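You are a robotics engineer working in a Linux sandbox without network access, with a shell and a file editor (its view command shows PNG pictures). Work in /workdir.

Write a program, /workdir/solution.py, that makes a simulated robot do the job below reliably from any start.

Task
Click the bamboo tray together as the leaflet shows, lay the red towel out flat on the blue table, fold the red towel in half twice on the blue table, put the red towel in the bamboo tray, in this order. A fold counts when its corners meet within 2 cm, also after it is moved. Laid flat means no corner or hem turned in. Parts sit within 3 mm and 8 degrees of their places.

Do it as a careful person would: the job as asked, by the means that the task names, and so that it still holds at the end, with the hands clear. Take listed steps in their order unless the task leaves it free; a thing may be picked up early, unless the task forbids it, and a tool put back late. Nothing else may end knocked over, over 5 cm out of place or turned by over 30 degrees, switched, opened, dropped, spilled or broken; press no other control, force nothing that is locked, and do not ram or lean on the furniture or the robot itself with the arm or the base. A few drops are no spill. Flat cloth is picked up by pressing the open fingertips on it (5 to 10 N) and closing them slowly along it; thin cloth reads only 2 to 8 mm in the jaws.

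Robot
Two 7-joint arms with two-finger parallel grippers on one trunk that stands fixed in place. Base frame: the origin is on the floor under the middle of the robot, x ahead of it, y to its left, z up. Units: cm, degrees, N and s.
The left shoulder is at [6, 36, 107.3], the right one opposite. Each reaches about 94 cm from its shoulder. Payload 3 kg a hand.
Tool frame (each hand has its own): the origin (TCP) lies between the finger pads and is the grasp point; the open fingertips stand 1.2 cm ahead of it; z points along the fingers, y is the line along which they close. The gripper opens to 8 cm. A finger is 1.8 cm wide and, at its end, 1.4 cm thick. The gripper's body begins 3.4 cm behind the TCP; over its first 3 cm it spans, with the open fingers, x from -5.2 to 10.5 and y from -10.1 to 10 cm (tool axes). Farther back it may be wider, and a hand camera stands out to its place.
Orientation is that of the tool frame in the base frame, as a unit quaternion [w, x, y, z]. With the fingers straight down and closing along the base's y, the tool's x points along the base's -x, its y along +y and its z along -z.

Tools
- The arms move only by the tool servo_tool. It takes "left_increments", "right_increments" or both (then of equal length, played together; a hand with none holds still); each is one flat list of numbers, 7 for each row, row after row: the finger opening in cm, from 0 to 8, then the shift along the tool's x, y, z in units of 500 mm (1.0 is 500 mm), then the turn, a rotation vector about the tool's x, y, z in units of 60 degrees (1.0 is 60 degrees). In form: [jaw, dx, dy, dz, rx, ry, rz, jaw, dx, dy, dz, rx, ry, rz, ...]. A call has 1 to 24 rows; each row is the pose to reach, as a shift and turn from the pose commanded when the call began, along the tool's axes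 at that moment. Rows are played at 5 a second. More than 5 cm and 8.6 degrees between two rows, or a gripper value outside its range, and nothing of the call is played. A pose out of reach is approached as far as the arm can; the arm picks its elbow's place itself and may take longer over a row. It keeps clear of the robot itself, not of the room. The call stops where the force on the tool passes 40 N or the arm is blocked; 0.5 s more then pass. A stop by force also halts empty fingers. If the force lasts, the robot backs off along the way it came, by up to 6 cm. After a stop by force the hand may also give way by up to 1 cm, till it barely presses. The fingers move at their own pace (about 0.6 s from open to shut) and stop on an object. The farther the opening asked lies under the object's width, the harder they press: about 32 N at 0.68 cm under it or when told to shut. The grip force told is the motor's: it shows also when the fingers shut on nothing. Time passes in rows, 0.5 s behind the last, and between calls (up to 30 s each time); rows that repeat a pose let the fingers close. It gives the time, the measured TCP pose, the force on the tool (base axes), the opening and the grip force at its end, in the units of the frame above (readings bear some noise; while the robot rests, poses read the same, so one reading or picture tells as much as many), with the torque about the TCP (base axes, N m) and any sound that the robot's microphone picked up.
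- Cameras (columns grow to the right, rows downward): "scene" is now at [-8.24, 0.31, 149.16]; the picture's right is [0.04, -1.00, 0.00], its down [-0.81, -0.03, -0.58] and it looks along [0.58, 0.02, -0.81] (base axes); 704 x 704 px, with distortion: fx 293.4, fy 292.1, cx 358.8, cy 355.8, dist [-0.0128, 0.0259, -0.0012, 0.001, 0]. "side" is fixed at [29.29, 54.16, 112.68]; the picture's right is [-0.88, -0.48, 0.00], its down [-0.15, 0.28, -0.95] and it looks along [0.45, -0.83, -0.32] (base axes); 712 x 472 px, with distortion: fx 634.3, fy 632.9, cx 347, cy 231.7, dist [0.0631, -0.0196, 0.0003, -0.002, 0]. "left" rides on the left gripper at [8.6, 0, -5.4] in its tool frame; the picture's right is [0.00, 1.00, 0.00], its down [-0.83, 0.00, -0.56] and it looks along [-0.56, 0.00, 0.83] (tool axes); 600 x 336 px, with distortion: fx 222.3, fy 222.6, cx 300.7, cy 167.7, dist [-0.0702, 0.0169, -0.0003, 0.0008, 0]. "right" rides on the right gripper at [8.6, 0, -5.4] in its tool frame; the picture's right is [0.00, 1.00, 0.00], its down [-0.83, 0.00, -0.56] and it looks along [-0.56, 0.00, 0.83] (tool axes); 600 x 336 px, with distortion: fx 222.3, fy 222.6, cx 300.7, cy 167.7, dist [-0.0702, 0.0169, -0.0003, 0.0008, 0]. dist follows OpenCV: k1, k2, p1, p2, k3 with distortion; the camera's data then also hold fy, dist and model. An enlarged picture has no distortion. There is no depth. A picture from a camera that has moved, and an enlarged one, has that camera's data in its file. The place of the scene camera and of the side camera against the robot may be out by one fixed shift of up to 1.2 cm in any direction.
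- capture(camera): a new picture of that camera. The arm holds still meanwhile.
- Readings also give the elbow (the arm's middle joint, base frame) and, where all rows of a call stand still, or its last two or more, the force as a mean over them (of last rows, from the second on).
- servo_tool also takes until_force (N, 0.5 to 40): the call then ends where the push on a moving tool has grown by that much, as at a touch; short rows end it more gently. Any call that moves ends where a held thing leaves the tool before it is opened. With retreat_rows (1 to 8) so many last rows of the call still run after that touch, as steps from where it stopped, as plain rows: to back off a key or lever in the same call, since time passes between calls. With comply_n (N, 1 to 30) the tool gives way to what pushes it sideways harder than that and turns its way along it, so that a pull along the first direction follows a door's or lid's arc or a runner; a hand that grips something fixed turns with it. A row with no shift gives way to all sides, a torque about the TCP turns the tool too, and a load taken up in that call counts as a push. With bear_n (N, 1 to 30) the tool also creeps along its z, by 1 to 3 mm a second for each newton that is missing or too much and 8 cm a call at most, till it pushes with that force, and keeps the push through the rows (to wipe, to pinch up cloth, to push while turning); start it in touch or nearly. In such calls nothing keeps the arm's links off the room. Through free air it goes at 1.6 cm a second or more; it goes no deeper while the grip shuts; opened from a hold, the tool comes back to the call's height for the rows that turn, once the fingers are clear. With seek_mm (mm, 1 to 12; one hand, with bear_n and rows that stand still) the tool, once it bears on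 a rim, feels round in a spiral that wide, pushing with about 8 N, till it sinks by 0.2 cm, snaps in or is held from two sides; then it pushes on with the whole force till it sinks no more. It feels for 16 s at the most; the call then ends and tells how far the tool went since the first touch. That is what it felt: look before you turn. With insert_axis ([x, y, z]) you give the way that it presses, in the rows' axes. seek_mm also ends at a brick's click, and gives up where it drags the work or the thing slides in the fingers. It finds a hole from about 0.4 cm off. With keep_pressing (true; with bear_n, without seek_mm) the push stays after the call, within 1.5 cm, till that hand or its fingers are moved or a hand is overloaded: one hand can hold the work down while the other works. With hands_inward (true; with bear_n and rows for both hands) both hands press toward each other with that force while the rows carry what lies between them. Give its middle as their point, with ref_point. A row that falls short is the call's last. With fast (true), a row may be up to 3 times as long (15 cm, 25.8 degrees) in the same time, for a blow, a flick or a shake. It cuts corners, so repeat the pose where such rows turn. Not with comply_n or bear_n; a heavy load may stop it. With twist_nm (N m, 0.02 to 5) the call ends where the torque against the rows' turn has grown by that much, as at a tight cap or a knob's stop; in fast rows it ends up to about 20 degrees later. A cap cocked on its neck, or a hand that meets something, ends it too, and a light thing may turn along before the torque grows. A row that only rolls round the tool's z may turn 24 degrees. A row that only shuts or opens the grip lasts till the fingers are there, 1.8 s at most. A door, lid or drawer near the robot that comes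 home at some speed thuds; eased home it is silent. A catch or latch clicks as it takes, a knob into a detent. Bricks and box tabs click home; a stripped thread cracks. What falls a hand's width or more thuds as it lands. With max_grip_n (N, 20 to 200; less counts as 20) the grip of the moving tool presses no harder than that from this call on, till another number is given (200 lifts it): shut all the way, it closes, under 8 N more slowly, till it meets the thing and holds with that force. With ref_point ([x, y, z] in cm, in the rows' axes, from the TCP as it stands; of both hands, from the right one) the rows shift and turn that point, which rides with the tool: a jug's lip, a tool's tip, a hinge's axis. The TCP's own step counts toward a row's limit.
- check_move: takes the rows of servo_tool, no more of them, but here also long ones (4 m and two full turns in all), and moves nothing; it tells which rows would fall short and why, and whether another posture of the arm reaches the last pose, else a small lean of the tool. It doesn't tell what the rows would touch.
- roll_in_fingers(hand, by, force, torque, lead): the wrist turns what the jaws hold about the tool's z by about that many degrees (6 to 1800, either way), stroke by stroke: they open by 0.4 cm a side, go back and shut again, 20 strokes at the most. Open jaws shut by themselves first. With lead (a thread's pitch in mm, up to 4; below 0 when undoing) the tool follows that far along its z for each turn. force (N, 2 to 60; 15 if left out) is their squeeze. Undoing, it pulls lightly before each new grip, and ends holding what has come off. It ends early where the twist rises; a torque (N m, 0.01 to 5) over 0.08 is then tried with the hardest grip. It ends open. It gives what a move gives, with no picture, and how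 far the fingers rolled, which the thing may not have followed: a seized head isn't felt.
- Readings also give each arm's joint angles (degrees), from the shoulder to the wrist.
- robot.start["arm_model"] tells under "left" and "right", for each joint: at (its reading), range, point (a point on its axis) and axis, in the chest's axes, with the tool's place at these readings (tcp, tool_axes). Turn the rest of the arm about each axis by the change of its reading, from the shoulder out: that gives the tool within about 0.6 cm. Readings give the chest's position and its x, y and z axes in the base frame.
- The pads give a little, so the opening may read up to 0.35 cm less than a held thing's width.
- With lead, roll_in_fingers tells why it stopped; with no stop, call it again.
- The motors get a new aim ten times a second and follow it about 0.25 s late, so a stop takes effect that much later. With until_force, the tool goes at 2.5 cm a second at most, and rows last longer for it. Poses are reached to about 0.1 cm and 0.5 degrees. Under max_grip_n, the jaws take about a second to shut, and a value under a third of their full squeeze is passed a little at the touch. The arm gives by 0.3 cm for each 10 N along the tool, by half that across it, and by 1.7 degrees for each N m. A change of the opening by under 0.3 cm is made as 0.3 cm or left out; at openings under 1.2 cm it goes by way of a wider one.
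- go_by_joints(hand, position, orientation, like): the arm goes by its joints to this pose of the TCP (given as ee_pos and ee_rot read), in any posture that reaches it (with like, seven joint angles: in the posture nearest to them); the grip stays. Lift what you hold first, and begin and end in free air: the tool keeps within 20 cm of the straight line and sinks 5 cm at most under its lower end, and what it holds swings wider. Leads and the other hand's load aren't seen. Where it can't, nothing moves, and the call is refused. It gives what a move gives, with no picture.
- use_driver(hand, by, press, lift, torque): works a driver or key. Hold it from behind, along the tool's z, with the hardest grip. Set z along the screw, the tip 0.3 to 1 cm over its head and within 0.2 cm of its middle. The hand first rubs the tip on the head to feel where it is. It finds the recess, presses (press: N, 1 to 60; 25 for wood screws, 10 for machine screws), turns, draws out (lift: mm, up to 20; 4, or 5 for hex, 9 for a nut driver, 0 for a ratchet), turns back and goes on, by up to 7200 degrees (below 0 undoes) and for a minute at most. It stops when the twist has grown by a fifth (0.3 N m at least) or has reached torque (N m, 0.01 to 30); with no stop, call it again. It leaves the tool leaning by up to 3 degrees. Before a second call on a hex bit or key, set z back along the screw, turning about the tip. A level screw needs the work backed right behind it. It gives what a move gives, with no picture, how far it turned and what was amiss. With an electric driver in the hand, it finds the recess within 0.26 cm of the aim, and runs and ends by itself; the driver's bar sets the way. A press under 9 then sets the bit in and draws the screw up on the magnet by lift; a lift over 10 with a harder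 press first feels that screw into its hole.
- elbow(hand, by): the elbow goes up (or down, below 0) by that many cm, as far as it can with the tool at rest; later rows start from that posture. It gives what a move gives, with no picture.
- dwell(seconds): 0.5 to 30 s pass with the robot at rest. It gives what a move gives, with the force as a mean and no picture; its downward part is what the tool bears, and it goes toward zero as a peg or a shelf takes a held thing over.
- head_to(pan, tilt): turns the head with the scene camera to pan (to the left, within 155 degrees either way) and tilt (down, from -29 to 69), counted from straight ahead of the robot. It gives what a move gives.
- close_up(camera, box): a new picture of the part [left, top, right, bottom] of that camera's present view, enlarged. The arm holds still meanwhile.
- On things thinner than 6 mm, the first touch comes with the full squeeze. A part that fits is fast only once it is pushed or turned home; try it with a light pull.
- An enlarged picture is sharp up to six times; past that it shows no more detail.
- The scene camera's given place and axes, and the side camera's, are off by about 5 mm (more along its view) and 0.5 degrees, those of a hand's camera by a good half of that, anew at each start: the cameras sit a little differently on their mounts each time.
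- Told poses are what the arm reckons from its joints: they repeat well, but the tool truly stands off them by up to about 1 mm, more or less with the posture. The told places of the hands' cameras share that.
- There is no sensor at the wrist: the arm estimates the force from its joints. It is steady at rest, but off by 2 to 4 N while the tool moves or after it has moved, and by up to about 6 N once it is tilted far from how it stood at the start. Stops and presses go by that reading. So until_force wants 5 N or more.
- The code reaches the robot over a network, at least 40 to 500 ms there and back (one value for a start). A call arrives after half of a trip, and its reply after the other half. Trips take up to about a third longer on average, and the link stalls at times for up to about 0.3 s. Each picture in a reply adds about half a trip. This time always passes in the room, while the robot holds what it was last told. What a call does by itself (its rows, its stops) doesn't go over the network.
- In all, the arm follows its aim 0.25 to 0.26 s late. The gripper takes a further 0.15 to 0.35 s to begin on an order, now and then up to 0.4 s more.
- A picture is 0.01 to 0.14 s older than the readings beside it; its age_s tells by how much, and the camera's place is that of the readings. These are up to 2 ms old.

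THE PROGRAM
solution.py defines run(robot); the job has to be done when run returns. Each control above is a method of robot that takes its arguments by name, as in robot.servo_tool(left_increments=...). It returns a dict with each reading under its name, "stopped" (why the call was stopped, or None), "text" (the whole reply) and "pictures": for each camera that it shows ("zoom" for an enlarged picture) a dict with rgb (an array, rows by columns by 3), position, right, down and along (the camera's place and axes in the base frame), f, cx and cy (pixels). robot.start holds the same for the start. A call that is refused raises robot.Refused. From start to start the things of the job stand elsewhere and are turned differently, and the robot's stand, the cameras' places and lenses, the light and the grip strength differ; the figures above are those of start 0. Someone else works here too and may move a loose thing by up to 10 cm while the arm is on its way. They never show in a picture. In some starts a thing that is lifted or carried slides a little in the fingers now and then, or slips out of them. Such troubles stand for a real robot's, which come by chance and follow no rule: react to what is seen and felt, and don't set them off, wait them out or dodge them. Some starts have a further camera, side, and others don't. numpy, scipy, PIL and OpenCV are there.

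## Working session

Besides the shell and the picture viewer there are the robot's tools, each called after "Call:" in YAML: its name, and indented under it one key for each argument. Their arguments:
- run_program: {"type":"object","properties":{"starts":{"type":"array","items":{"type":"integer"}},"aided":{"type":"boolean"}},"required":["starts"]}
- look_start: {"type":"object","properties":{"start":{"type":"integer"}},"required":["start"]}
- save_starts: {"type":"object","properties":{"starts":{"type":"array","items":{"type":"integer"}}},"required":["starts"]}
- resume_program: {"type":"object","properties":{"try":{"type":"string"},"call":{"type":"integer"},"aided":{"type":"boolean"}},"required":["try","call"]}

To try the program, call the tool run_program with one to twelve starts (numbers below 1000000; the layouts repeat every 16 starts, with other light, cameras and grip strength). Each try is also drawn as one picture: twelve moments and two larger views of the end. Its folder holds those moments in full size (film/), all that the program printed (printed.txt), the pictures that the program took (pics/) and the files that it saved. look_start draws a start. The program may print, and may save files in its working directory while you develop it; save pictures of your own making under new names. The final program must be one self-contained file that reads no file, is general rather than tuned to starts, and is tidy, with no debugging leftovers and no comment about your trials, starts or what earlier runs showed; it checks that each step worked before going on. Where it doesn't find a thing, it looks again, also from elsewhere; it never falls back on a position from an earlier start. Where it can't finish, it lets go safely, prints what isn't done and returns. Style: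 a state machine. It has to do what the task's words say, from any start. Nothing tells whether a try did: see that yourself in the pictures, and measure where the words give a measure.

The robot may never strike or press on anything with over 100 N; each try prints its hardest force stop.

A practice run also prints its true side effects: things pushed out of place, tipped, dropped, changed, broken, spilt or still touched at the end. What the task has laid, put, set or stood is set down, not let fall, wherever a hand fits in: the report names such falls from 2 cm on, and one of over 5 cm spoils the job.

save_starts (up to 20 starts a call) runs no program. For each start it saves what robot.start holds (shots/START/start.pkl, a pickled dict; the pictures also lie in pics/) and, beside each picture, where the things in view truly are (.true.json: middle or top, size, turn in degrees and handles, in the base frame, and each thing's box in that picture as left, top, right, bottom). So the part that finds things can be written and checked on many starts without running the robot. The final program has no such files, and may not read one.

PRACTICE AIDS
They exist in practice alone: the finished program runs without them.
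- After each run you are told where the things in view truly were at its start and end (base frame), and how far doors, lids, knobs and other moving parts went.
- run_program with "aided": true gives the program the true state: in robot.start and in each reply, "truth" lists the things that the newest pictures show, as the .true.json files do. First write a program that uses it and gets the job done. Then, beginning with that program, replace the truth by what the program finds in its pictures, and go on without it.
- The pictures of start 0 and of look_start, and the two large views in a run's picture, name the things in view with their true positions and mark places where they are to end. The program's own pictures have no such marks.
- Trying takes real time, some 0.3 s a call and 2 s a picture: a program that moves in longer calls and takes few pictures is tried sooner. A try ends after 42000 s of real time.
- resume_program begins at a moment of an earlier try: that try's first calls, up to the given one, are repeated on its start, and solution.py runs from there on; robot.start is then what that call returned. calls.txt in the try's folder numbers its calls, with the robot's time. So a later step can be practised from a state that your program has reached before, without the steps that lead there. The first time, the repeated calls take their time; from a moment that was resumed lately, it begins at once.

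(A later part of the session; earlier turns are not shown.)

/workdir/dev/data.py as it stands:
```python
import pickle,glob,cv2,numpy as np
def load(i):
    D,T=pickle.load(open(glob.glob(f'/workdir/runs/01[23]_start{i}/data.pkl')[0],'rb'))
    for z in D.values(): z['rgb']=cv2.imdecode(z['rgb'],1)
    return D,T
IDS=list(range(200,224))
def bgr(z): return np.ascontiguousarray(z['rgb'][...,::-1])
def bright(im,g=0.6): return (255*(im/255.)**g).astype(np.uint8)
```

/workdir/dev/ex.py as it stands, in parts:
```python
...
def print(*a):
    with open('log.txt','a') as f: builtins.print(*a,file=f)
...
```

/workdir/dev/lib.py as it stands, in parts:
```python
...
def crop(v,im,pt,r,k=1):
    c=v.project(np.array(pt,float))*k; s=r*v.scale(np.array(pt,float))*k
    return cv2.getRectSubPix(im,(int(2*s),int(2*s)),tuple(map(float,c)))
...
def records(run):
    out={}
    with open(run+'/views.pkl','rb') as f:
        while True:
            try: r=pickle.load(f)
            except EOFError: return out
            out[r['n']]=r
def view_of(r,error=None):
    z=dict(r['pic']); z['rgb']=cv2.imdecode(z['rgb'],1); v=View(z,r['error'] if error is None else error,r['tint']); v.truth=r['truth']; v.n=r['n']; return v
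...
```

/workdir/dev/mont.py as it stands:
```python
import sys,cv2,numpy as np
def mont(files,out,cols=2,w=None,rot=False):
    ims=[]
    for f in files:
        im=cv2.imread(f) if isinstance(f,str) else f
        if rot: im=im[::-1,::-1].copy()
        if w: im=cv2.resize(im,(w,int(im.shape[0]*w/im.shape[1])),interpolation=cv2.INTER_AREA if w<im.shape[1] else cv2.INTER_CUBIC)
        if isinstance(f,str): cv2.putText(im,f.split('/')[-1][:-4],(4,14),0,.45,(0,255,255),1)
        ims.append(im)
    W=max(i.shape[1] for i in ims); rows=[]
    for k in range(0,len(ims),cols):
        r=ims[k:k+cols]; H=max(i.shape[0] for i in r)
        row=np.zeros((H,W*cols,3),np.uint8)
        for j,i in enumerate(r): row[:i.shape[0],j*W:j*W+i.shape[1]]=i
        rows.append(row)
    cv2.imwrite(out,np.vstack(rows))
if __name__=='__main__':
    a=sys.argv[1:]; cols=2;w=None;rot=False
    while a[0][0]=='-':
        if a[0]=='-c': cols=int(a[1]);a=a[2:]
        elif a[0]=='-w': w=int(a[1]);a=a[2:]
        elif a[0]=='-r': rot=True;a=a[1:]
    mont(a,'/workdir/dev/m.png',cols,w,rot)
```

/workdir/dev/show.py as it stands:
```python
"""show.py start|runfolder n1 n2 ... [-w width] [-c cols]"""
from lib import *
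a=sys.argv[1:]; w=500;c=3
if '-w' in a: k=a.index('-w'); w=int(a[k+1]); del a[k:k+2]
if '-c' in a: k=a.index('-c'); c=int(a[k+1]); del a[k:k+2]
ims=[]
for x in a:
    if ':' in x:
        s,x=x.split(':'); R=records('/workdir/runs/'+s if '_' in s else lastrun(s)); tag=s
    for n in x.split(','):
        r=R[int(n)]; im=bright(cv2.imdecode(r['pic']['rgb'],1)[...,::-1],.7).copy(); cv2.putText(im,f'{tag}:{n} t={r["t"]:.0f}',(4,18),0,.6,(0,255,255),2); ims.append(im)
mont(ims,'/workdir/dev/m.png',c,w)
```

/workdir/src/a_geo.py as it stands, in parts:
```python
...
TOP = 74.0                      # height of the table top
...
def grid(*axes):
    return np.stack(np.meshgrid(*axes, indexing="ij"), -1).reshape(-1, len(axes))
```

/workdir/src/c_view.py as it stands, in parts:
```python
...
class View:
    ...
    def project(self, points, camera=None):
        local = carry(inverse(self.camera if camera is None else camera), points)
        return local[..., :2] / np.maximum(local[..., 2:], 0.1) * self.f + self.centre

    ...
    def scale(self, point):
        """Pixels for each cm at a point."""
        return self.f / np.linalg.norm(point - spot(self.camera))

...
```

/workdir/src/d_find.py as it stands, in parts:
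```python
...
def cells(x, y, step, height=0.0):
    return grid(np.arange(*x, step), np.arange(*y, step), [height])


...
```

```bash
cd /workdir && ls runs/007_start2 runs/007_start2/* | head -30; sed -n 1,23p dev/e2.py | cut -c1-300; for f in runs/007_*/printed.txt; do echo "== $f"; grep -E "^start|GAP|^pinch|^up" $f | cut -c1-170; done | head -90
```

```text
runs/007_start2/calls.txt
runs/007_start2/film.png
runs/007_start2/printed.txt
runs/007_start2/solution.py

runs/007_start2:
calls.txt
film
film.png
pics
printed.txt
solution.py

runs/007_start2/film:
00_0s.png
01_5s.png
02_13s.png
03_26s.png
04_40s.png
05_47s.png
06_60s.png
07_68s.png
08_82s.png
09_95s.png
10_101s.png
11_109s.png

runs/007_start2/pics:
000_left.json
000_left.png
V={ # w1 force tilt1 rel  drag  w2 tilt2 transfer
 2:(5,7,28,'back',0,5,28,'T1'), 18:(5,7,28,'wipe',0,6,28,'T2'), 34:(5,7,0,'wipe',0,6,0,'T3'), 50:(4,7,28,'back',3,5,45,'T4'),
 66:(4,9,28,'up',0,7,45,'T3'), 82:(6,7,28,'back',3,7,28,'T1'), 98:(4.5,9,15,'wipe',3,6,45,'T2'),114:(4.5,5,28,'wipe',0,6,28,'T5'),
 130:(5,9,28,'back',0,8,45,'T6'),146:(4,7,0,'wipe',3,5,0,'T2')}
def run(robot):
    b=Bot(robot); i=start_id(robot); print('start',i,V[i]); b.begin()
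    w1,force,tilt1,rel,drag,w2,tilt2,T=V[i]
    C=towel(b,[63,25,74],33,'flat')
    near=(C[0]+C[3])/2; far=(C[1]+C[2])/2; u=unit(far-near); n=np.cross(Z,u)
    Rl=tool(n,-u,10); Rr=tool(n,-u,20)
    b.go({'left':(far+Z*25-u*8,Rl)}); b.go({'right':([40,0,100],Rr)})
    pinch(b,{'left':(far-u*2.5,Rl),'right':(near+u*2.5,Rr)},w1,force)
    shift(b,LR,Z*26,step=2.5); widths(b,LR,'up')
    sep=b.pose('left')[0]-b.pose('right')[0]
    towel(b,[63,25,85],25,'hang1')
    lay(b,LR,{'right':[47,7],'left':np.array([47,7])+sep[:2]},[0,-1],25,tilt1,75.7 if tilt1==0 else 76.3,ratio=1.2,drag=drag)
    release(b,LR,[0,-1],rel)
    b.go({'right':([40,-25,105],DOWN)}); b.go({'left':([45,48,105],DOWN)})
    C=towel(b,[63,20,74],24,'fold1'); print('GAP1',(C[0]-C[3]).round(1),(C[1]-C[2]).round(1))
    near=(C[0]+C[3])/2; far=(C[1]+C[2])/2; m=(near+far)/2; u=unit((far-near)*[1,1,0]); n=np.cross(Z,u)
    Rl=tool(u,n,5); Rr=tool(u,-n,5)
    a=m-n*3; c=m-n*20.5
    b.go({'left':(a+Z*20+n*5,Rl),'right':(c+Z*20-n*5,Rr)})
== runs/007_start114/printed.txt
start 114 (4.5, 5, 28, 'wipe', 0, 6, 28, 'T5')
pinch 7.2 [('left', [78.82, 24.32, 75.56], 0.22, 40.5), ('right', [48.21, 24.37, 75.64], 0.26, 40.5)]
up [('left', 0.22, 40.2, [1.5, 0.7, -1.8]), ('right', 0.22, 39.3, [-0.1, -1.4, -2.2])] None []
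GAP1 [-0.7 -0.5 -0.1] [-0.8  0.3 -0.1]
pinch 2.8 [('left', [62.62, 27.67, 75.62], 0.38, 39.8), ('right', [62.6, 10.19, 75.56], 1.06, 39.8)]
up [('left', 0.38, 40.3, [3.0, -0.8, -0.6]), ('right', 0.99, 40.6, [0.1, -0.3, -1.3])] None []
GAP2 13.1
pinch 0.9 [('right', [29.72, -43.95, 95.48], 6.98, 0.1)]
up [('right', 0.0, 30.1, [-1.0, -2.0, -1.9])] None []
GAP3 13.9
== runs/007_start130/printed.txt
start 130 (5, 9, 28, 'back', 0, 8, 45, 'T6')
pinch 3.1 [('left', [78.95, 24.3, 75.47], 0.22, 37.9), ('right', [48.29, 24.52, 75.67], 0.26, 26.7)]
up [('left', 0.22, 38.1, [-0.9, 0.8, -0.6]), ('right', 0.26, 26.8, [1.1, -0.5, -0.4])] None []
GAP1 [-0.7 -0.6  0. ] [-0.9  0.2  0. ]
pinch 7.1 [('left', [62.66, 27.52, 75.52], 0.66, 4.7), ('right', [62.45, 10.19, 75.57], 0.95, 30.7)]
up [('left', 0.41, 38.1, [-1.6, -0.4, -1.3]), ('right', 0.34, 7.5, [0.1, 1.3, 0.5])] None []
GAP2 4.2
pinch 2.2 [('right', [49.61, 18.97, 75.28], 0.77, 3.5)]
up [('right', 0.0, 29.7, [-0.6, -0.4, -0.4])] None []
GAP3 4.2
== runs/007_start146/printed.txt
start 146 (4, 7, 0, 'wipe', 3, 5, 0, 'T2')
pinch 7.3 [('left', [78.78, 24.21, 75.51], 0.22, 32.1), ('right', [48.28, 24.41, 75.62], 0.29, 5.6)]
up [('left', 0.22, 32.3, [0.6, -0.2, 0.9]), ('right', 0.26, 5.5, [0.9, 0.9, -1.2])] None []
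GAP1 [-0.7 -1.   0. ] [-0.8  0.1 -0.1]
pinch 7.5 [('left', [62.32, 26.76, 75.53], 0.0, 4.2), ('right', [62.08, 9.3, 75.53], 0.26, 31.9)]
up [('left', 0.0, 3.8, [1.2, 1.0, 0.6]), ('right', 0.22, 31.3, [1.1, -0.5, -1.3])] None []
GAP2 19.3
pinch 2.7 [('right', [52.68, -9.51, 75.24], 1.15, 32.1)]
up [('right', 1.12, 32.1, [0.7, -1.1, 0.0])] None []
GAP3 19.3
== runs/007_start18/printed.txt
start 18 (5, 7, 28, 'wipe', 0, 6, 28, 'T2')
pinch 3.1 [('left', [78.97, 24.33, 75.43], 0.23, 27.8), ('right', [48.23, 24.42, 75.63], 0.23, 26.2)]
up [('left', 0.23, 27.6, [1.5, -2.2, -1.3]), ('right', 0.23, 25.7, [-2.0, -0.8, -0.4])] None []
GAP1 [-0.8 -0.5 -0.1] [-0.9  0.2 -0.1]
pinch 3.8 [('left', [62.94, 27.53, 75.5], 1.05, 32.1), ('right', [62.76, 10.12, 75.68], 0.9, 28.5)]
up [('left', 1.05, 31.2, [0.9, -3.7, -1.8]), ('right', 0.82, 26.4, [-2.5, 2.7, -1.9])] None []
GAP2 15.5
pinch 2.4 [('right', [53.36, 0.15, 75.66], 0.0, 26.8)]
up [('right', 0.0, 27.3, [-1.6, 0.0, -0.8])] None []
GAP3 15.4
== runs/007_start2/printed.txt
start 2 (5, 7, 28, 'back', 0, 5, 28, 'T1')
pinch 3.8 [('left', [78.75, 24.36, 75.52], 0.2, 36.9), ('right', [48.25, 24.32, 75.6], 0.23, 34.4)]
up [('left', 0.2, 36.6, [0.2, -0.1, -0.3]), ('right', 0.23, 34.4, [-0.4, 1.0, -2.3])] None []
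GAP1 [-2.1 -0.6  0. ] [-1.9  1.5  0. ]
pinch 3.3 [('left', [63.12, 26.83, 75.57], 0.23, 37.2), ('right', [62.31, 9.31, 75.54], 0.2, 37.6)]
up [('left', 0.23, 36.3, [0.2, 1.2, -1.0]), ('right', 0.2, 36.6, [1.8, 0.4, -2.5])] None []
GAP2 23.5
pinch 2.6 [('right', [53.13, 0.41, 75.78], 0.0, 28.4)]
up [('right', 0.0, 29.4, [-0.1, 0.2, 1.2])] None []
GAP3 23.5
== runs/007_start34/printed.txt
start 34 (5, 7, 0, 'wipe', 0, 6, 0, 'T3')
pinch 3.0 [('left', [78.82, 24.32, 75.55], 0.23, 23.8), ('right', [48.33, 24.38, 75.54], 0.26, 31.0)]
up [('left', 0.23, 23.7, [0.3, 1.3, -0.8]), ('right', 0.23, 30.9, [0.6, 1.1, 0.0])] None []
GAP1 [-0.7 -0.5  0. ] [-0.7  0.2 -0.1]
pinch 4.9 [('left', [62.22, 26.99, 75.56], 1.22, 27.4), ('right', [62.44, 9.47, 75.44], 1.22, 27.0)]
up [('left', 1.22, 27.3, [-0.1, -1.3, -1.3]), ('right', 1.17, 25.5, [0.6, 3.0, -0.7])] None []
GAP2 31.0
pinch 2.5 [('right', [25.87, -8.31, 75.47], 0.0, 23.5)]
up [('right', 0.0, 23.3, [0.8, 1.4, -0.8])] None []
GAP3 31.0
== runs/007_start50/printed.txt
start 50 (4, 7, 28, 'back', 3, 5, 45, 'T4')
pinch 7.4 [('left', [78.86, 24.26, 75.59], 0.29, 3.3), ('right', [48.34, 24.44, 75.68], 0.28, 5.2)]
up [('left', 0.28, 3.0, [-1.4, 0.8, -0.3]), ('right', 0.28, 5.3, [1.1, 1.2, -1.6])] None []
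GAP1 [-0.7 -0.4 -0.1] [-0.7  0.2 -0.1]
pinch 7.7 [('left', [62.33, 27.47, 75.6], 0.75, 3.1), ('right', [62.21, 10.16, 75.49], 0.28, 10.5)]
up [('left', 0.22, 23.1, [-0.2, 0.2, -0.3]), ('right', 0.24, 9.2, [1.3, 0.4, -0.5])] None []
GAP2 25.0
pinch 3.4 [('right', [55.74, 8.81, 75.98], 0.39, 23.1)]
up [('right', 0.36, 22.9, [0.0, 0.3, -1.7])] None []
GAP3 13.9
== runs/007_start66/printed.txt
start 66 (4, 9, 28, 'up', 0, 7, 45, 'T3')
pinch 7.2 [('left', [78.94, 24.25, 75.48], 0.29, 3.5), ('right', [48.23, 24.41, 75.61], 0.25, 7.4)]
up [('left', 0.27, 4.1, [-0.1, 2.3, -0.5]), ('right', 0.25, 8.3, [0.3, 0.4, 0.2])] None []
GAP1 [-0.7 -1.1  0. ] [-0.8  0.1 -0.1]
pinch 4.0 [('left', [63.1, 27.78, 75.53], 1.15, 33.5), ('right', [62.69, 10.36, 75.5], 1.15, 32.8)]
up [('left', 1.09, 32.9, [1.7, 0.1, -1.3]), ('right', 1.11, 30.4, [0.1, 1.4, -0.4])] None []
GAP2 21.6
pinch 2.3 [('right', [56.36, 0.4, 75.84], 0.0, 25.7)]
up [('right', 0.0, 25.7, [-1.4, 0.1, 0.7])] None []
GAP3 21.6
== runs/007_start82/printed.txt
start 82 (6, 7, 28, 'back', 3, 7, 28, 'T1')
```

```bash
cd /workdir && ls runs/020_start2; sed -n 1,60p runs/020_start2/calls.txt | cut -c1-210
```

```text
calls.txt
film
film.png
log.txt
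pics
printed.txt
solution.py
views.pkl
1 2.6 s servo_tool
2 4.0 s head_to
3 4.5 s capture
4 5.1 s close_up
5 9.3 s servo_tool
6 10.7 s dwell
7 11.1 s close_up
8 14.1 s servo_tool
9 15.4 s dwell
10 15.9 s close_up
11 19.5 s servo_tool
12 21.0 s dwell
13 21.4 s close_up
14 23.8 s servo_tool
15 25.3 s dwell
16 25.7 s close_up
17 30.7 s servo_tool
18 32.4 s go_by_joints
19 32.9 s close_up
20 34.5 s close_up
21 38.7 s servo_tool
22 40.3 s servo_tool
23 44.5 s servo_tool
24 48.1 s servo_tool
25 51.5 s servo_tool
26 55.6 s servo_tool
27 57.1 s servo_tool
28 58.8 s servo_tool
29 61.1 s servo_tool
30 65.2 s servo_tool
31 65.7 s close_up
32 69.7 s servo_tool
33 72.6 s servo_tool
34 73.8 s go_by_joints
35 76.8 s go_by_joints
36 80.7 s servo_tool
37 83.5 s servo_tool
38 85.1 s servo_tool
39 89.3 s servo_tool
40 91.9 s servo_tool
41 97.1 s servo_tool
42 97.6 s close_up
43 103.6 s servo_tool
44 105.6 s servo_tool
45 108.8 s servo_tool
46 111.2 s servo_tool
47 112.4 s servo_tool
48 113.7 s servo_tool
49 117.9 s go_by_joints
50 119.2 s servo_tool
51 121.7 s servo_tool
52 122.2 s close_up
53 125.5 s servo_tool
54 127.2 s servo_tool
55 131.9 s servo_tool
56 136.0 s servo_tool
57 141.8 s servo_tool
58 146.0 s servo_tool
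59 148.9 s servo_tool
60 154.3 s servo_tool
```

```bash
cd /workdir && cat runs/020_start15/log.txt | cut -c1-230 | head -50; grep -n "pinch" runs/019_start2/log.txt | head -5 | cut -c1-200;  grep -n -E "hold Hold" runs/019_start2/log.txt | head -5 | cut -c1-200
```

```text
   0.0 == look_round 4
   2.4 table 1.34 [ 40.14 -14.86  74.  ] tray 1.60
   2.4 == calibrate 4
  20.9   tray in view 2 1.52 [-0.17 -0.59 -0.72] err [-0.33 -0.16 -0.07] yaw -0.2 tilt 0/0.0
  20.9 calibrated [ 0.08 -0.03  0.38 -0.14  0.15 -0.29] [0.89 0.89 0.92 0.93] err [-0.06  0.04 -0.07] yaw 0.2 tilt 0/0.0
  25.7   elbow right [-3.22, -21.91, 135.3] [-47.5, -44.7, 19.2, 155.2, 14.5, 68.2, -39.1]
  27.1      ! joints [] [] [('left', [35.03, 50.03, 108.03], [-4, -45, -19, 155, -14, 69, -13]), ('right', [34.99, -50.02, 108.02], [-26, -42, 0, 156, 0, 67, -26])]
  27.1 scene [-0.05  0.31 -0.03  0.26  0.21  0.15] [0.85 0.86] [ 40.22 -15.07  74.  ]
  27.1 == judge_towel 4
  27.1   towel 7 0.24 [19.76 20.72 16.74 15.76] [ 5.19  2.69 13.44 13.44] 0.69
  27.1    seen [56.47 15.   55.72 -4.75 76.22 -1.75 72.22 14.5 ] true [54.7, 15.1, 76.2, 56.1, -4.6, 74.1, 75.0, -2.3, 74.5, 75.1, 11.8, 74.1] 80.20 0.23
  27.1 == spread 4
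  27.1   corners [-5.86 37.46 -6.2  -6.67 43.03 -1.55  4.39  5.43]
  27.1   hold Hold([65.53 -0.28 74.93] way 8 span 16.7 (0, 180) lean [-14.84  -2.17])
  33.4      ! {'fast': True} ['left hand out of reach, approached as far as the arm can: row 11 (row 11: the arm would meet the other arm; sh', 'right hand out of reach, approached as far as the arm can: row 11 (row 11: the arm wo
  33.4 TROUBLE a hand was stopped on its way: stopped in row 12 (left hand): the arm was blocked (arm near the other arm); the commanded pose is now the measured one
  33.4 == recover 4
  38.3   elbow left [0.09, 17.01, 133.21] [-60.7, -49.5, 30.6, 154.6, 23.9, 72.2, -47.3]
  41.1      ! joints [] [] [('left', [35.0, 49.96, 107.99], [7, -48, -28, 155, -22, 71, -6]), ('right', [34.94, -50.05, 107.94], [-26, -42, 0, 156, 0, 67, -26])]
  41.1 == judge_towel 4
  41.1   towel 8 0.24 [19.76 20.72 16.74 15.76] [ 5.44  2.62 13.62 13.56] 0.62
  41.1    seen [56.47 15.   55.72 -4.75 76.22 -1.75 72.22 14.5 ] true [54.7, 15.1, 76.2, 56.1, -4.6, 74.1, 75.0, -2.3, 74.5, 75.1, 11.8, 74.1] 80.20 0.23
  41.1 == spread 4
  41.1   corners [-5.85 37.48 -6.18 -6.66 43.06 -1.52  4.43  5.47]
  41.1   hold Hold([65.53 -0.28 74.93] way 8 span 16.7 (0, 180) lean [-14.84  -2.17])
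  46.5      ! {'fast': True} ['left hand out of reach, approached as far as the arm can: row 11 (row 11: the arm would meet the other arm; sh', 'right hand out of reach, approached as far as the arm can: row 11 (row 11: the arm wo
  46.5 TROUBLE a hand was stopped on its way: stopped in row 12 (left hand): the arm was blocked (arm near the other arm); the commanded pose is now the measured one
  46.5 == recover 4
  51.2   elbow left [0.32, 16.9, 133.19] [-61.1, -49.6, 30.7, 154.6, 24.5, 72.1, -47.7]
  54.0      ! joints [] [] [('left', [35.01, 49.98, 108.02], [7, -48, -28, 154, -22, 71, -6]), ('right', [34.96, -49.94, 108.03], [-24, -42, -1, 156, -1, 67, -25])]
  54.0 == judge_towel 4
  54.0   towel 9 0.24 [19.54 21.18 16.74 15.76] [ 5.12  0.94 13.5  13.44] 0.69
  54.0    seen [56.47 15.   55.22 -4.5  76.22 -1.75 72.22 14.5 ] true [54.7, 15.1, 76.2, 56.1, -4.6, 74.1, 75.0, -2.3, 74.5, 75.1, 11.8, 74.1] 80.20 0.23
  54.0 == spread 4
  54.0   corners [-6.01 35.37 -6.54 -6.99 43.04 -1.55  4.38  5.43]
  54.0   hold Hold([65.33 -0.15 74.93] way 7 span 17.2 (0, 180) lean [-14.87  -1.95])
  59.6      ! {'fast': True} ['left hand out of reach, approached as far as the arm can: row 11 (row 11: the arm would meet the other arm; sh', 'right hand out of reach, approached as far as the arm can: row 11 (row 11: the arm wo
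  59.6 TROUBLE a hand was stopped on its way: stopped in row 12 (left hand): the arm was blocked (arm near the other arm); the commanded pose is now the measured one
  59.6 == recover 4
  64.5   elbow left [-0.1, 17.69, 133.61] [-59.5, -48.4, 29.3, 154.5, 23.1, 71.5, -46.7]
  67.2      ! joints [] [] [('left', [35.05, 50.02, 108.0], [6, -48, -28, 154, -22, 71, -6]), ('right', [34.96, -49.98, 107.93], [-24, -42, -1, 156, -1, 67, -25])]
  67.2 == judge_towel 4
  67.2   towel 10 0.24 [19.76 20.72 16.74 15.76] [ 5.25  2.62 13.5  13.62] 0.68
  67.2    seen [56.47 15.   55.72 -4.75 76.22 -1.75 72.22 14.5 ] true [54.7, 15.1, 76.2, 56.1, -4.6, 74.1, 75.0, -2.3, 74.5, 75.1, 11.8, 74.1] 80.20 0.23
  67.2 == spread 4
  67.2   corners [-5.86 37.46 -6.2  -6.67 43.06 -1.53  4.42  5.46]
  67.2   hold Hold([65.53 -0.28 74.93] way 8 span 16.7 (0, 180) lean [-14.84  -2.17])
  72.8      ! {'fast': True} ['left hand out of reach, approached as far as the arm can: row 11 (row 11: the arm would meet the other arm; sh', 'right hand out of reach, approached as far as the arm can: row 11 (row 11: the arm wo
  72.8 TROUBLE a hand was stopped on its way: stopped in row 12 (left hand): the arm was blocked (arm near the other arm); the commanded pose is now the measured one
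  72.8 == recover 4
11:  46.5   pinch [('left', array([48.1, 44. , 74.2]), 0.23), ('right', array([47.4 ,  5.28, 74.22]), 0.23)]
17:  83.2   pinch [('left', array([42.5 , 43.58, 74.24]), 0.23), ('right', array([43.71,  8.35, 74.36]), 0.59)]
```

```bash
cd /workdir/dev && python3 show.py 020_start2:7,8,9,10 -w 700 -c 2
```

```text
(no output)
```

View /workdir/dev/m.png

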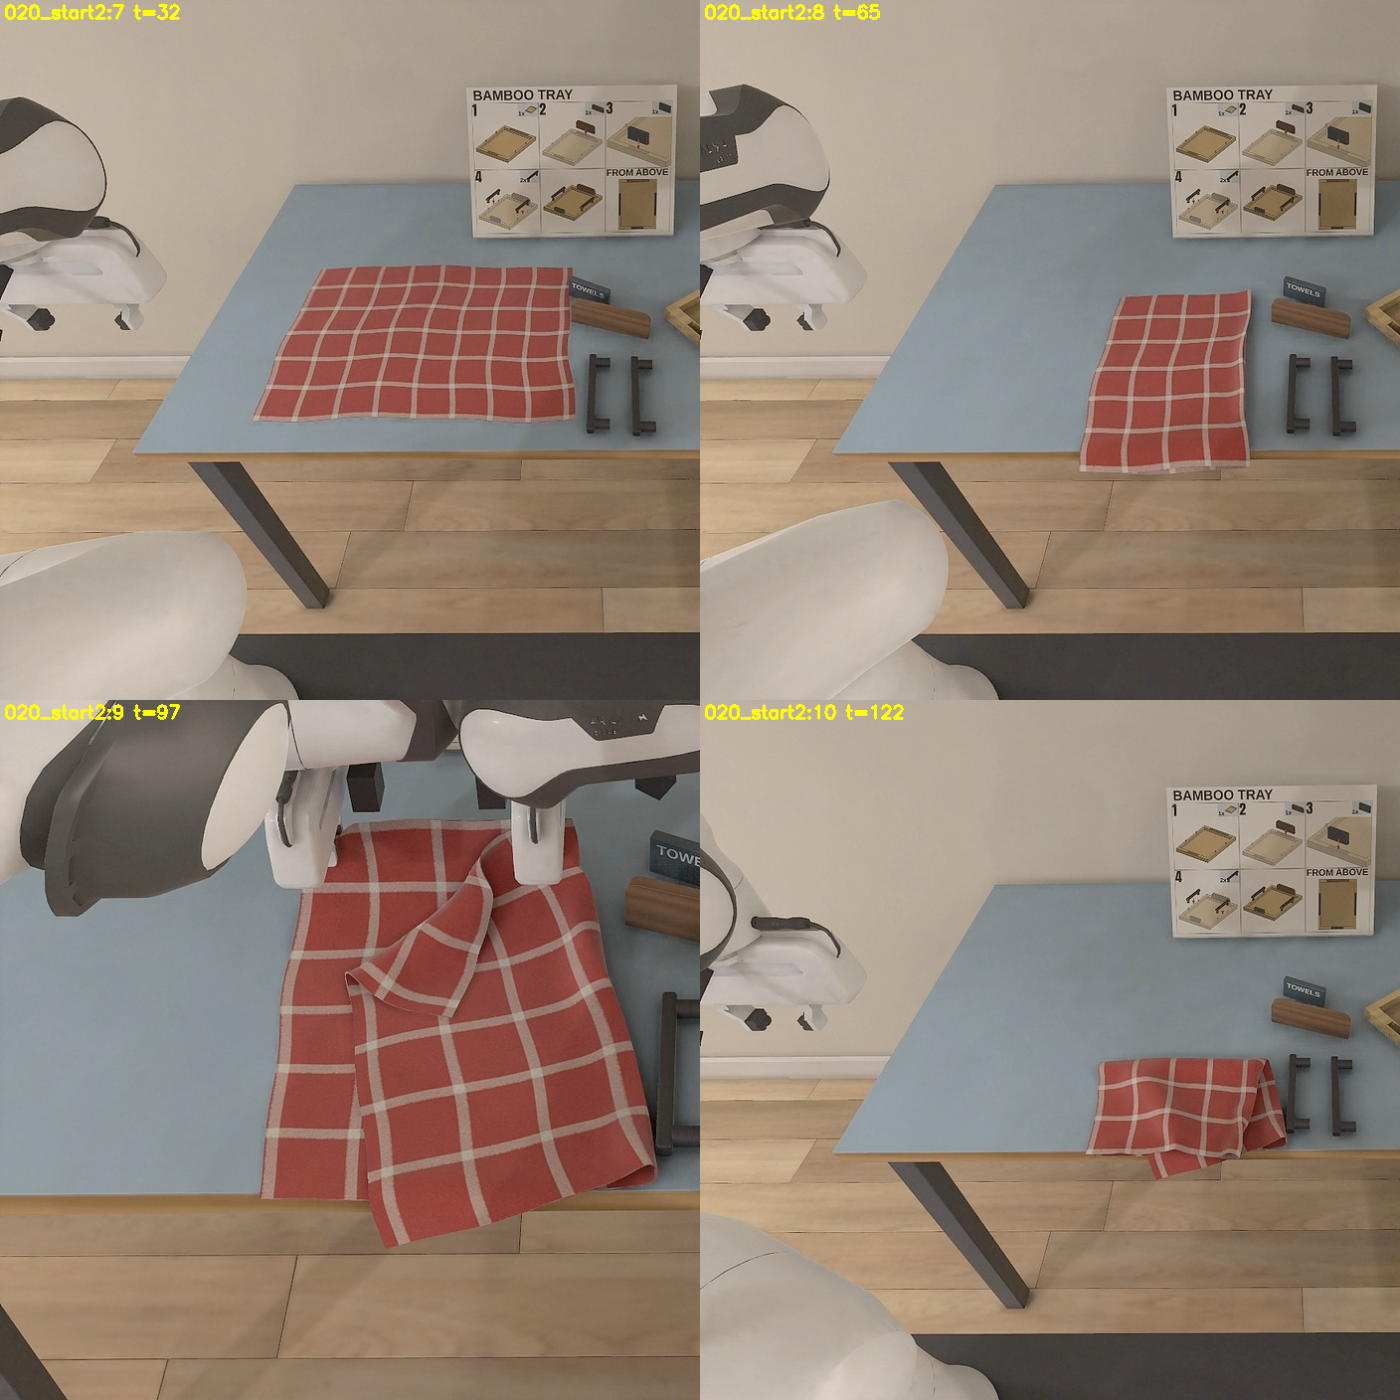

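```bash
cd /workdir && for r in 007 008 011 017 018 019 020; do for d in runs/${r}_*; do echo -n "$(basename $d):$(tail -1 $d/calls.txt | awk '{print $2}')s/$(stat -c %y $d/calls.txt | cut -c12-16) "; done; echo; done; grep -h "real" runs/007_*/printed.txt runs/018_*/log.txt | tr '\n' ' '; cd dev; python3 -c "
from lib import *
R=records('/workdir/runs/020_start2')
for n in (8,10):
  print([t for t in R[n]['truth'] if 'towel' in t['name']])
"; sed -n 1,75p ../src/c_view.py
```

```text
007_start114:95.2s/00:00 007_start130:96.1s/00:00 007_start146:109.5s/00:00 007_start18:102.0s/00:00 007_start2:109.1s/00:00 007_start34:101.1s/00:00 007_start50:113.2s/00:00 007_start66:98.9s/00:00 007_start82:131.3s/00:00 007_start98:96.1s/00:00 
008_start114:102.5s/00:00 008_start130:112.8s/00:00 008_start146:100.7s/00:00 008_start162:87.6s/00:00 008_start178:107.7s/00:00 008_start18:94.6s/00:00 008_start2:124.2s/00:00 008_start34:92.8s/00:00 008_start50:107.4s/00:00 008_start66:86.0s/00:00 008_start82:112.3s/00:00 008_start98:91.4s/00:00 
011_start0:47.2s/00:00 011_start16:70.1s/00:00 011_start24:72.6s/00:00 011_start40:67.3s/00:00 011_start64:102.2s/00:00 011_start8:91.1s/00:00 
017_start100:127.9s/00:00 017_start101:233.2s/00:00 017_start104:240.8s/00:00 017_start105:250.7s/00:00 017_start107:314.3s/00:00 017_start108:249.0s/00:00 017_start109:330.4s/00:00 017_start110:290.6s/00:00 017_start111:245.3s/00:00 017_start96:287.7s/00:00 017_start97:207.0s/00:00 017_start99:318.4s/00:00 
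018_start112:119.9s/00:00 018_start113:221.1s/00:00 018_start115:143.0s/00:00 018_start116:135.1s/00:00 018_start117:133.9s/00:00 018_start120:81.3s/00:00 018_start121:263.6s/00:00 018_start123:343.7s/00:00 018_start124:184.9s/00:00 018_start125:314.9s/00:00 018_start126:472.1s/00:00 018_start127:78.1s/00:00 
019_start2:106.8s/00:00 
020_start15:146.9s/00:00 020_start2:393.9s/00:00 
real 542.9543142318726 real 450.2821183204651 real 578.8481070995331 real 533.5065095424652 real 502.36491227149963 real 526.2548215389252 real 698.0377163887024 real 447.1137855052948 real 863.861492395401 real 515.6472778320312  110.9 END real 290.83 cpu 20.58  220.9 END real 546.75 cpu 30.84  141.3 END real 359.75 cpu 23.34  134.7 END real 329.38 cpu 37.03  127.5 END real 356.93 cpu 29.73   75.0 END real 231.32 cpu 19.23  263.5 END real 664.25 cpu 55.06  343.6 END real 860.98 cpu 61.07  179.2 END real 481.86 cpu 35.26  314.6 END real 768.97 cpu 34.25  471.9 END real 1159.51 cpu 66.97   74.7 END real 208.59 cpu 18.97 [{'name': 'red towel', 'centre': [55.3, 16.0, 74.1], 'corners': [[37.9, 28.0, 72.8], [38.4, 3.2, 72.9], [73.6, 3.5, 75.3], [73.0, 28.0, 74.2]], 'top_z': 75.8, 'own_corners': [[38.7, 27.5, 71.1], [72.5, 28.1, 74.1], [73.0, 28.0, 74.2], [37.9, 28.0, 72.8]], 'lies_open': 0.51}]
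[{'name': 'red towel', 'centre': [48.2, 12.8, 74.6], 'corners': [[39.7, 27.1, 74.3], [41.1, -2.2, 74.1], [56.2, 0.4, 76.0], [56.8, 28.2, 74.8]], 'top_z': 77.0, 'own_corners': [[53.3, 13.6, 74.3], [37.4, 16.9, 71.1], [39.5, 25.8, 74.1], [39.7, 27.1, 74.3]], 'lies_open': 0.3}]


# ---------------------------------------------------------------- pictures

def ramp(value, zero, one):
    return np.clip((value - zero) / (one - zero), 0, 1)


def blur(image, sigma):
    return cv2.GaussianBlur(image, (0, 0), sigma)


def disc(radius):
    return cv2.getStructuringElement(cv2.MORPH_ELLIPSE, (2 * int(radius) + 1,) * 2)


def sample(image, uv):
    """The image at the nearest pixels; zero outside it."""
    u, v = np.rint(uv[..., 0]).astype(int), np.rint(uv[..., 1]).astype(int)
    inside = (u >= 0) & (u < image.shape[1]) & (v >= 0) & (v < image.shape[0])
    return image[v * inside, u * inside] * inside


class View:
    """An undistorted picture with its camera's pose and its colours, relative to the table's."""

    def __init__(self, picture, error, tint=None):
        self.rgb = np.asarray(picture["rgb"], np.float32)
        self.f, self.centre = picture["f"], np.array([picture["cx"], picture["cy"]])
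        self.told = shift(*picture["position"])
        self.told[:3, :3] = Rotation.from_matrix(
            np.transpose([picture["right"], picture["down"], picture["along"]])).as_matrix()
        self.camera = self.told @ motion(error)
        self.grains, self.strokes = {}, None
        logs = np.log(blur(self.rgb, 1.0) + 2)
        self.light = logs.mean(2)
        chroma = logs[..., :2] - logs[..., 1:]
        self.tint = self.table_tint(chroma) if tint is None else tint
        self.red, self.yellow = (chroma - self.tint).astype(np.float32).transpose(2, 0, 1)

    def table_tint(self, chroma):
        """The table is the bluest of the large surfaces in front of the robot."""
        uv = self.project(grid(np.arange(45, 95, 0.7), np.arange(-60, 50, 0.7), [TOP]))
        found = np.stack([sample(blur(chroma[..., k], 2), uv) for k in (0, 1)], 1)
        found = found[found.any(1)]
        order = np.argsort(found.sum(1))
        return np.median(found[order[len(order) // 10:len(order) // 3]], 0)

    def project(self, points, camera=None):
        local = carry(inverse(self.camera if camera is None else camera), points)
        return local[..., :2] / np.maximum(local[..., 2:], 0.1) * self.f + self.centre

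    def lift(self, uv, height):
        """Where the rays of these pixels meet the level plane at that height."""
        uv = np.asarray(uv, float)
        rays = np.concatenate([(uv - self.centre) / self.f, np.ones_like(uv[..., :1])], -1) @ self.camera[:3, :3].T
        return spot(self.camera) + rays * (height - self.camera[2, 3]) / np.minimum(rays[..., 2:], -0.02)

    def scale(self, point):
        """Pixels for each cm at a point."""
        return self.f / np.linalg.norm(point - spot(self.camera))

    def colour(self, name, scale=8.0):
        """How well each pixel suits a material, from 0 to 1."""
        red, yellow = self.red, self.yellow
        if name == "table":
            return ramp(red + yellow, 0.34, 0.22)
        if name == "paper":
            return ramp(red + yellow, 0.15, 0.3)
        if name == "towel":
            return ramp(red - yellow, 0.35, 0.55)
        if name == "tray":
            return ramp(yellow, 0.2, 0.33) * ramp(red - yellow, 0.15, 0.0)
        if name == "board":
            return ramp(yellow, 0.1, 0.22) * ramp(red - yellow, -0.14, -0.04) * ramp(red - yellow, 0.5, 0.3)
```

```bash
cd /workdir/dev && cat > t23.py <<'E'
from lib import *
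def rect(v,x0,y0,size=64,step=0.125):
    xs=np.arange(x0+size*0.85,x0,-step); ys=np.arange(y0+size,y0,-step)
    P=grid(xs,ys,[TOP]).reshape(len(xs),len(ys),3); uv=v.project(P).astype(np.float32)
    return cv2.remap(v.rgb,uv,None,cv2.INTER_LINEAR),uv
if __name__=='__main__':
    ims=[]
    for run,ns in (('019_start2',(8,9)),('020_start2',(11,13,14)),('020_start15',(7,))):
        R=records('/workdir/runs/'+run)
        for n in ns:
            if n not in R: continue
            v=view_of(R[n]); im,uv=rect(v,34,-10)
            ims.append(bright(im[...,::-1],.8).copy())
    mont(ims,'m.png',3,512)
E
python3 t23.py
```

```text
(no output)
```

View /workdir/dev/m.png

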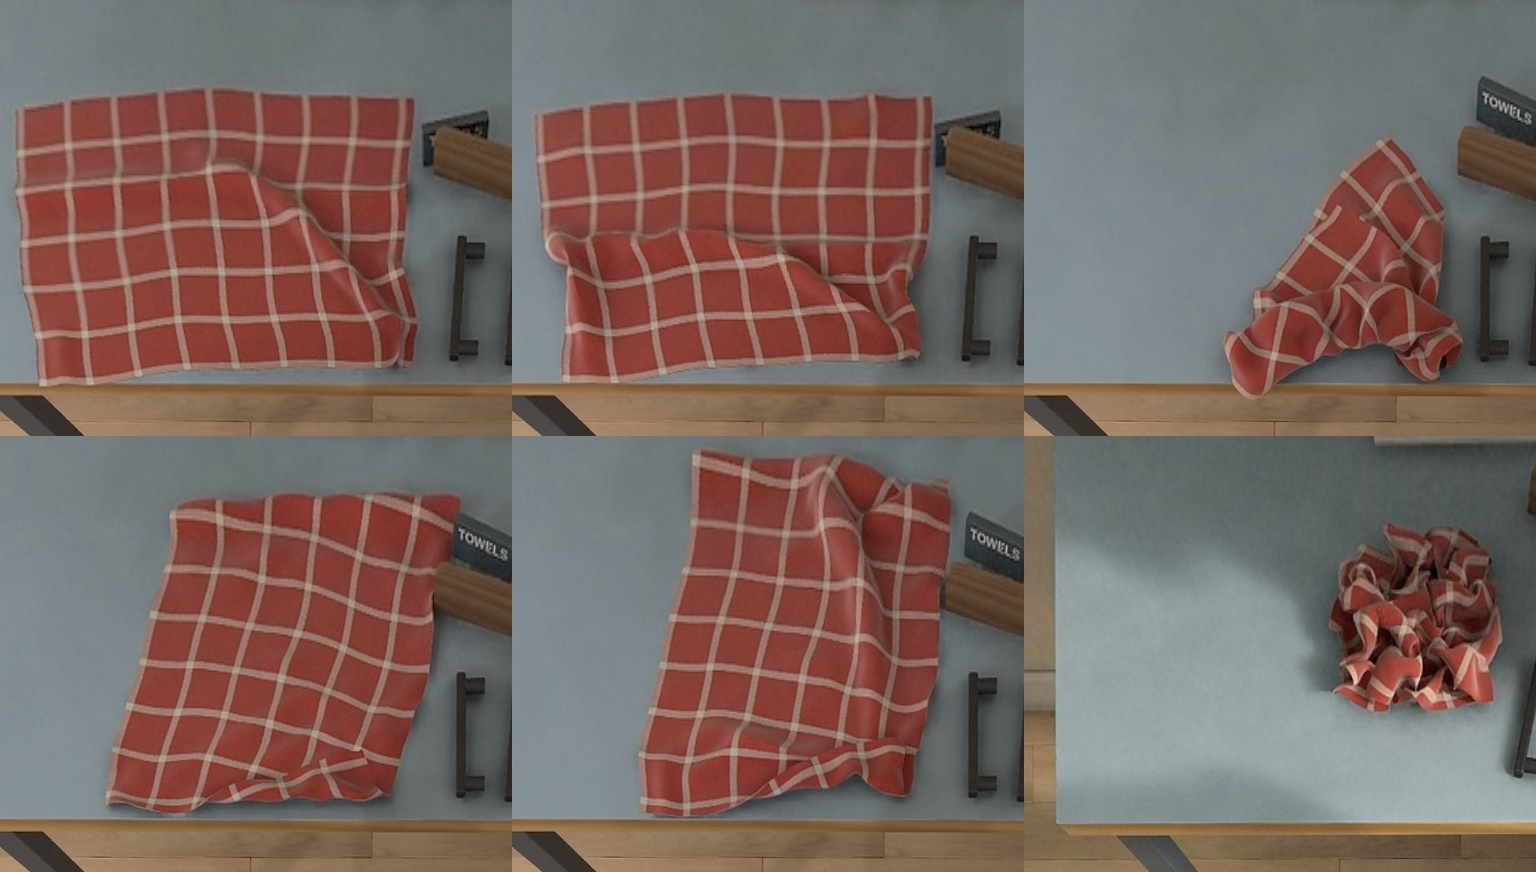

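```bash
cd /workdir && for s in 64 8; do grep -E "^(flat|fold1|up |off|out|back|fold2)" runs/011_start$s/log.txt | cut -c1-230; done; for s in 0 16 24 40; do tail -2 runs/011_start$s/log.txt | cut -c1-330; tail -2 runs/011_start$s/printed.txt | cut -c1-200; done; sed -n 60,107p src/b_shapes.py | cut -c1-200
```

```text
flat [[49.5, -12.9, 74.1], [84.3, -14.3, 76.0], [87.9, 34.9, 74.1], [52.5, 37.0, 74.1]] 76.0 1.0
fold1 [[43.0, 22.1, 73.2], [78.3, 22.9, 74.1], [79.1, 22.7, 74.2], [43.6, 22.6, 74.0]] 75.8 0.53
up t 60.0 [([45.26, 20.17, 99.23], [35, -15, -13, 147, -4, 48, -66], 0.29), ([45.44, -0.1, 99.25], [-39, 35, 88, 124, -40, 61, -20], 0.29)]
up [[45.2, 21.3, 101.6], [58.9, 23.2, 74.1], [59.6, 23.1, 74.2], [45.3, 21.7, 101.3]] 101.6 0.25
off [[41.5, 21.2, 105.2], [49.1, 23.2, 74.1], [49.8, 23.1, 74.2], [41.6, 21.6, 104.8]] 105.2 0.17
out t 66.8 [([74.66, 20.04, 81.32], [23, 47, -12, 88, 12, 46, -83], 0.29), ([74.68, 0.14, 81.38], [2, 73, 50, 57, -52, 68, -44], 0.29)]
out [[74.6, 21.2, 83.7], [49.3, 23.2, 74.1], [51.3, 23.0, 74.1], [74.7, 21.6, 83.3]] 83.7 0.4
back t 71.7 [([54.99, 22.07, 78.88], [-19, 29, 33, 139, -151, 39, 62], 0.29), ([54.93, 1.63, 78.88], [6, 42, 37, 120, -121, 50, 45], 0.29)]
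back [('left', 0.29, 25.3, [2.7, -0.1, 1.5]), ('right', 0.29, 25.7, [-2.4, 2.7, 2.0])] stopped in row 14 (left hand): the force on the tool passed its limit at 75 N (the readings are from after the stop); the commanded pose is now
fold2 [[51.5, 23.6, 74.6], [49.3, 23.2, 74.1], [51.8, 23.1, 74.1], [52.9, 24.0, 74.6]] 77.5 0.27
flat [[48.7, -18.4, 74.1], [82.8, -10.1, 74.1], [71.3, 38.5, 74.1], [36.8, 30.2, 74.1]] 76.0 1.0
fold1 [[33.0, 14.9, 73.2], [68.4, 15.5, 74.1], [69.1, 15.3, 74.2], [33.6, 15.4, 74.0]] 75.8 0.52
up t 54.8 [([35.65, 12.86, 99.43], [52, -24, -14, 155, -8, 49, -46], 0.29), ([35.67, -7.18, 99.6], [124, -65, -72, 144, -60, 80, -1], 0.29)]
up [[35.4, 13.7, 102.1], [48.4, 15.8, 74.1], [49.1, 15.7, 74.2], [35.8, 14.3, 101.6]] 102.1 0.24
off [[31.2, 13.8, 105.4], [38.5, 15.9, 74.1], [39.2, 15.8, 74.2], [31.6, 14.4, 105.0]] 105.4 0.16
out t 61.4 [([64.62, 13.06, 81.17], [38, 37, -17, 108, 18, 37, -80], 0.29), ([64.67, -7.18, 81.21], [150, -76, -108, 97, -77, 71, -27], 0.26)]
out [[64.2, 13.9, 83.8], [38.6, 15.9, 74.1], [40.6, 15.7, 74.1], [64.7, 14.5, 83.4]] 83.8 0.4
back t 65.8 [([41.61, 14.5, 76.64], [37, 21, -3, 147, -135, 30, 78], 0.29), ([41.62, -5.54, 76.63], [151, -60, -115, 145, -130, 73, 39], 0.29)]
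back [('left', 0.29, 28.1, [1.9, 1.3, 0.1]), ('right', 0.29, 28.4, [0.8, 0.3, 0.7])] None []
fold2 [[38.3, 16.2, 75.4], [38.5, 15.9, 74.1], [40.7, 15.7, 74.1], [39.0, 16.7, 75.1]] 77.9 0.24
scooped t 47.1 [([43.0, 20.21, 86.55], [-76, -31, 111, 171, -2, -32, -42], 5.27), ([42.89, -0.11, 84.97], [22, 17, 24, 138, -99, 34, 45], 5.24)]
 towel [[42.9, 22.0, 73.2], [78.3, 22.8, 74.1], [79.2, 22.5, 74.1], [43.6, 22.6, 74.0]] 75.8 0.53
Refused: row 1 steps farther than a row can; nothing moved
back t 70.1 [([81.29, 20.45, 83.76], [-12, 61, 37, 69, -40, 57, -60], 0.0), ([79.07, 0.13, 82.85], [20, 79, 24, 28, -26, 72, -58], 0.0)]
back [('left', 0.0, 27.3, [-0.2, 0.3, 0.2]), ('right', 0.0, 28.2, [-1.3, -1.0, -1.8])] None ['right hand out of reach, approached as far as the arm can: row 3 (row 3: the arm is stretched; short by 2.4 cm and 1.0 degrees)']
Refused: -148 is not a number from 0 to 600
E2 overhang -33.5 dy 2.1499999999999986 grip -29.65
   !! 72.6 None ['right hand out of reach, approached as far as the arm can: row 1 (row 1: joint 1 at its end (1 is at the shoulder); short by 1.8 cm and 3.0 degrees)']
Refused: row 1 steps farther than a row can; nothing moved
E2 overhang -34.5 dy 3.1499999999999986 grip -30.050000000000004
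   !! 67.3 None ['right hand out of reach, approached as far as the arm can: row 1 (row 1: joint 1 at its end (1 is at the shoulder); short by 2.0 cm and 3.0 degrees)']
Refused: row 1 steps farther than a row can; nothing moved
            samples += [(a + (b - a) * (k + 0.5) / count, unit(b - a), one, other) for k in range(count)]
        self.points, self.tangents, self.one, self.other = np.array(samples).transpose(1, 0, 2)
        bend = np.sum(self.one * self.other, 1)
        self.sharp = (bend < 0.5) | (bend > 0.9999)
        self.low, self.high = self.points.min(0), self.points.max(0)
        self.middle = (prisms[0].corners.min(0) + prisms[0].corners.max(0)) / 2
        self.core = np.concatenate([(self.points[mine][::3] + prism.middle) / 2 for prism in prisms
                                    for mine in [prism.distance(self.points) < 0.01]])

    def distance(self, points):
        return np.min([prism.distance(points) for prism in self.prisms], 0)

    def seen_from(self, eye):
        """Indices of the edge points that show, and their weights: outline counts more than creases."""
        one = np.sum((eye - self.points) * self.one, 1) > 0
        other = np.sum((eye - self.points) * self.other, 1) > 0
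        weight = (one != other) + 0.4 * (one & other & self.sharp)
        shown = np.flatnonzero(weight)
        for prism in self.prisms if len(self.prisms) > 1 else ():
            shown = shown[~prism.hides(self.points[shown], eye)]
        return shown, weight[shown]


def rounded_board(length, thickness, height, radius):
    arc = [(length / 2 - radius, height - radius) + radius * toward(a)[:2] for a in np.linspace(0, 90, 6)]
    half = [(length / 2, 0), *arc]
    ring = half + [(-x, z) for x, z in reversed(half)]
    return Prism([(x, -thickness / 2, z) for x, z in ring], (0, thickness, 0))


# Each thing has x along its length, z up as it is to stand, and its origin under its middle.
TABLE = Shape([box((0, TABLE_SIZE[0]), (-TABLE_SIZE[1] / 2, TABLE_SIZE[1] / 2), (-0.01, 0))], pitch=2)
TRAY_BODY = box((-16.4, 16.4), (-12.4, 12.4), (0, RIM))
TRAY_HOLLOWS = [box((-14.4, 14.4), (-11, 11), (RIM, 3)), box((14.75, 16.05), (-7.05, 7.05), (RIM, 3)),
                box((-16.05, -14.75), (-4.05, 4.05), (RIM, 3))]
TRAY = Shape([TRAY_BODY], TRAY_HOLLOWS, pitch=0.6)
TRAY_WITH_PINS = Shape([TRAY_BODY] + [post(x, y, 0.3, (RIM, RIM + 1), 8) for x in (6, -6) for y in (11.7, -11.7)],
                       TRAY_HOLLOWS)
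TRAY_WALLS = Shape([box((x - 1, x + 1), (-12.4, 12.4), (0, RIM)) for x in (15.4, -15.4)]
                   + [box((-16.4, 16.4), (y - 0.7, y + 0.7), (0, RIM + 1)) for y in (11.7, -11.7)], pitch=0.6)
BEHIND_LEAFLET = Shape([Prism([(0, -21, 0), (15.1, -21, 26.4), (20, -21, 26.4), (20, -21, 0)], 42 * Y)], pitch=1.0)
LEAFLET = Shape([Prism([(0, -21, 0.2), (15.1, -21, 26.4), (15.4, -21, 26.2), (0.3, -21, 0)], 42 * Y)], pitch=1.5)
SHAPES = {
    "board": Shape([rounded_board(14, 1.2, 5.2, 1.5)]),
    "block": Shape([box((-4, 4), (-0.6, 0.6), (0, 4.2))],
                   letters=[grid(np.linspace(-3, 3, 13), [0.6], z) for z in ((2.75, 3.35), (0.8, 1.6))]),
    "rail": Shape([box((-7.35, 7.35), (-0.7, 0.7), (2.5, 3.5)), post(-6, 0, 0.8, (0, 2.55)), post(6, 0, 0.8, (0, 2.55))]),
}
```

```bash
cd /workdir/dev && cat > t24.py <<'E'
from lib import *
import glob
ims=[]
for run in ['020_start15','018_start116','018_start121','018_start123','018_start125','017_start107']:
    R=records('/workdir/runs/'+run)
    best=None
    for n,r in R.items():
        ts=[t for t in r['truth'] if t['name']=='red towel']
        if not ts: continue
        v=view_of(r); c=np.array(ts[0]['centre']); uv=v.project(c+cells((-11,12),(-11,12),22))
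        if uv.min()<0 or uv[:,0].max()>v.rgb.shape[1] or uv[:,1].max()>v.rgb.shape[0]: continue
        if best is None or v.scale(c)>best[0]: best=(v.scale(c),v,ts[0],r['camera'])
    if not best: continue
    s,v,t,cam=best; c=np.array(t['centre']); print(run,v.n,cam,round(s,1),t['centre'],(np.array(t['own_corners'])-[c[0],c[1],74]).round(1).tolist())
    k=4; im=cv2.resize(bright(v.rgb[...,::-1],.75),None,fx=k,fy=k,interpolation=cv2.INTER_CUBIC)
    for i,p in enumerate(t['own_corners']):
        q=(v.project(np.array(p))*k).astype(int); cv2.circle(im,tuple(q),5,(0,255,0),-1); cv2.putText(im,str(i),tuple(q+8),0,.8,(0,255,0),2)
    ims.append(crop(v,im,c,15,k))
mont(ims,'m.png',3,500)
E
python3 t24.py
```

```text
020_start15 11 scene 5.7 [64.0, 5.0, 75.9] [[-9.3, 10.1, 2.2], [-7.9, -9.6, 0.1], [11.0, -7.3, 0.5], [11.1, 6.8, 0.1]]
018_start116 1 scene 3.2 [59.0, 20.1, 75.9] [[-9.4, 10.1, 2.2], [-7.9, -9.7, 0.1], [11.0, -7.4, 0.5], [11.1, 6.7, 0.1]]
018_start121 19 scene 8.2 [64.0, 25.1, 75.9] [[-9.4, 10.1, 2.2], [-7.9, -9.7, 0.1], [11.0, -7.4, 0.5], [11.1, 6.7, 0.1]]
018_start123 17 scene 8.4 [64.0, 20.1, 75.9] [[-9.4, 10.1, 2.2], [-7.9, -9.7, 0.1], [11.0, -7.4, 0.5], [11.1, 6.7, 0.1]]
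018_start125 1 scene 3.1 [64.0, 25.1, 75.9] [[-9.4, 10.1, 2.2], [-7.9, -9.7, 0.1], [11.0, -7.3, 0.5], [11.1, 6.7, 0.1]]
017_start107 16 scene 8.4 [64.0, 20.1, 75.9] [[-9.4, 10.1, 2.2], [-7.9, -9.7, 0.1], [11.0, -7.4, 0.5], [11.1, 6.7, 0.1]]
```

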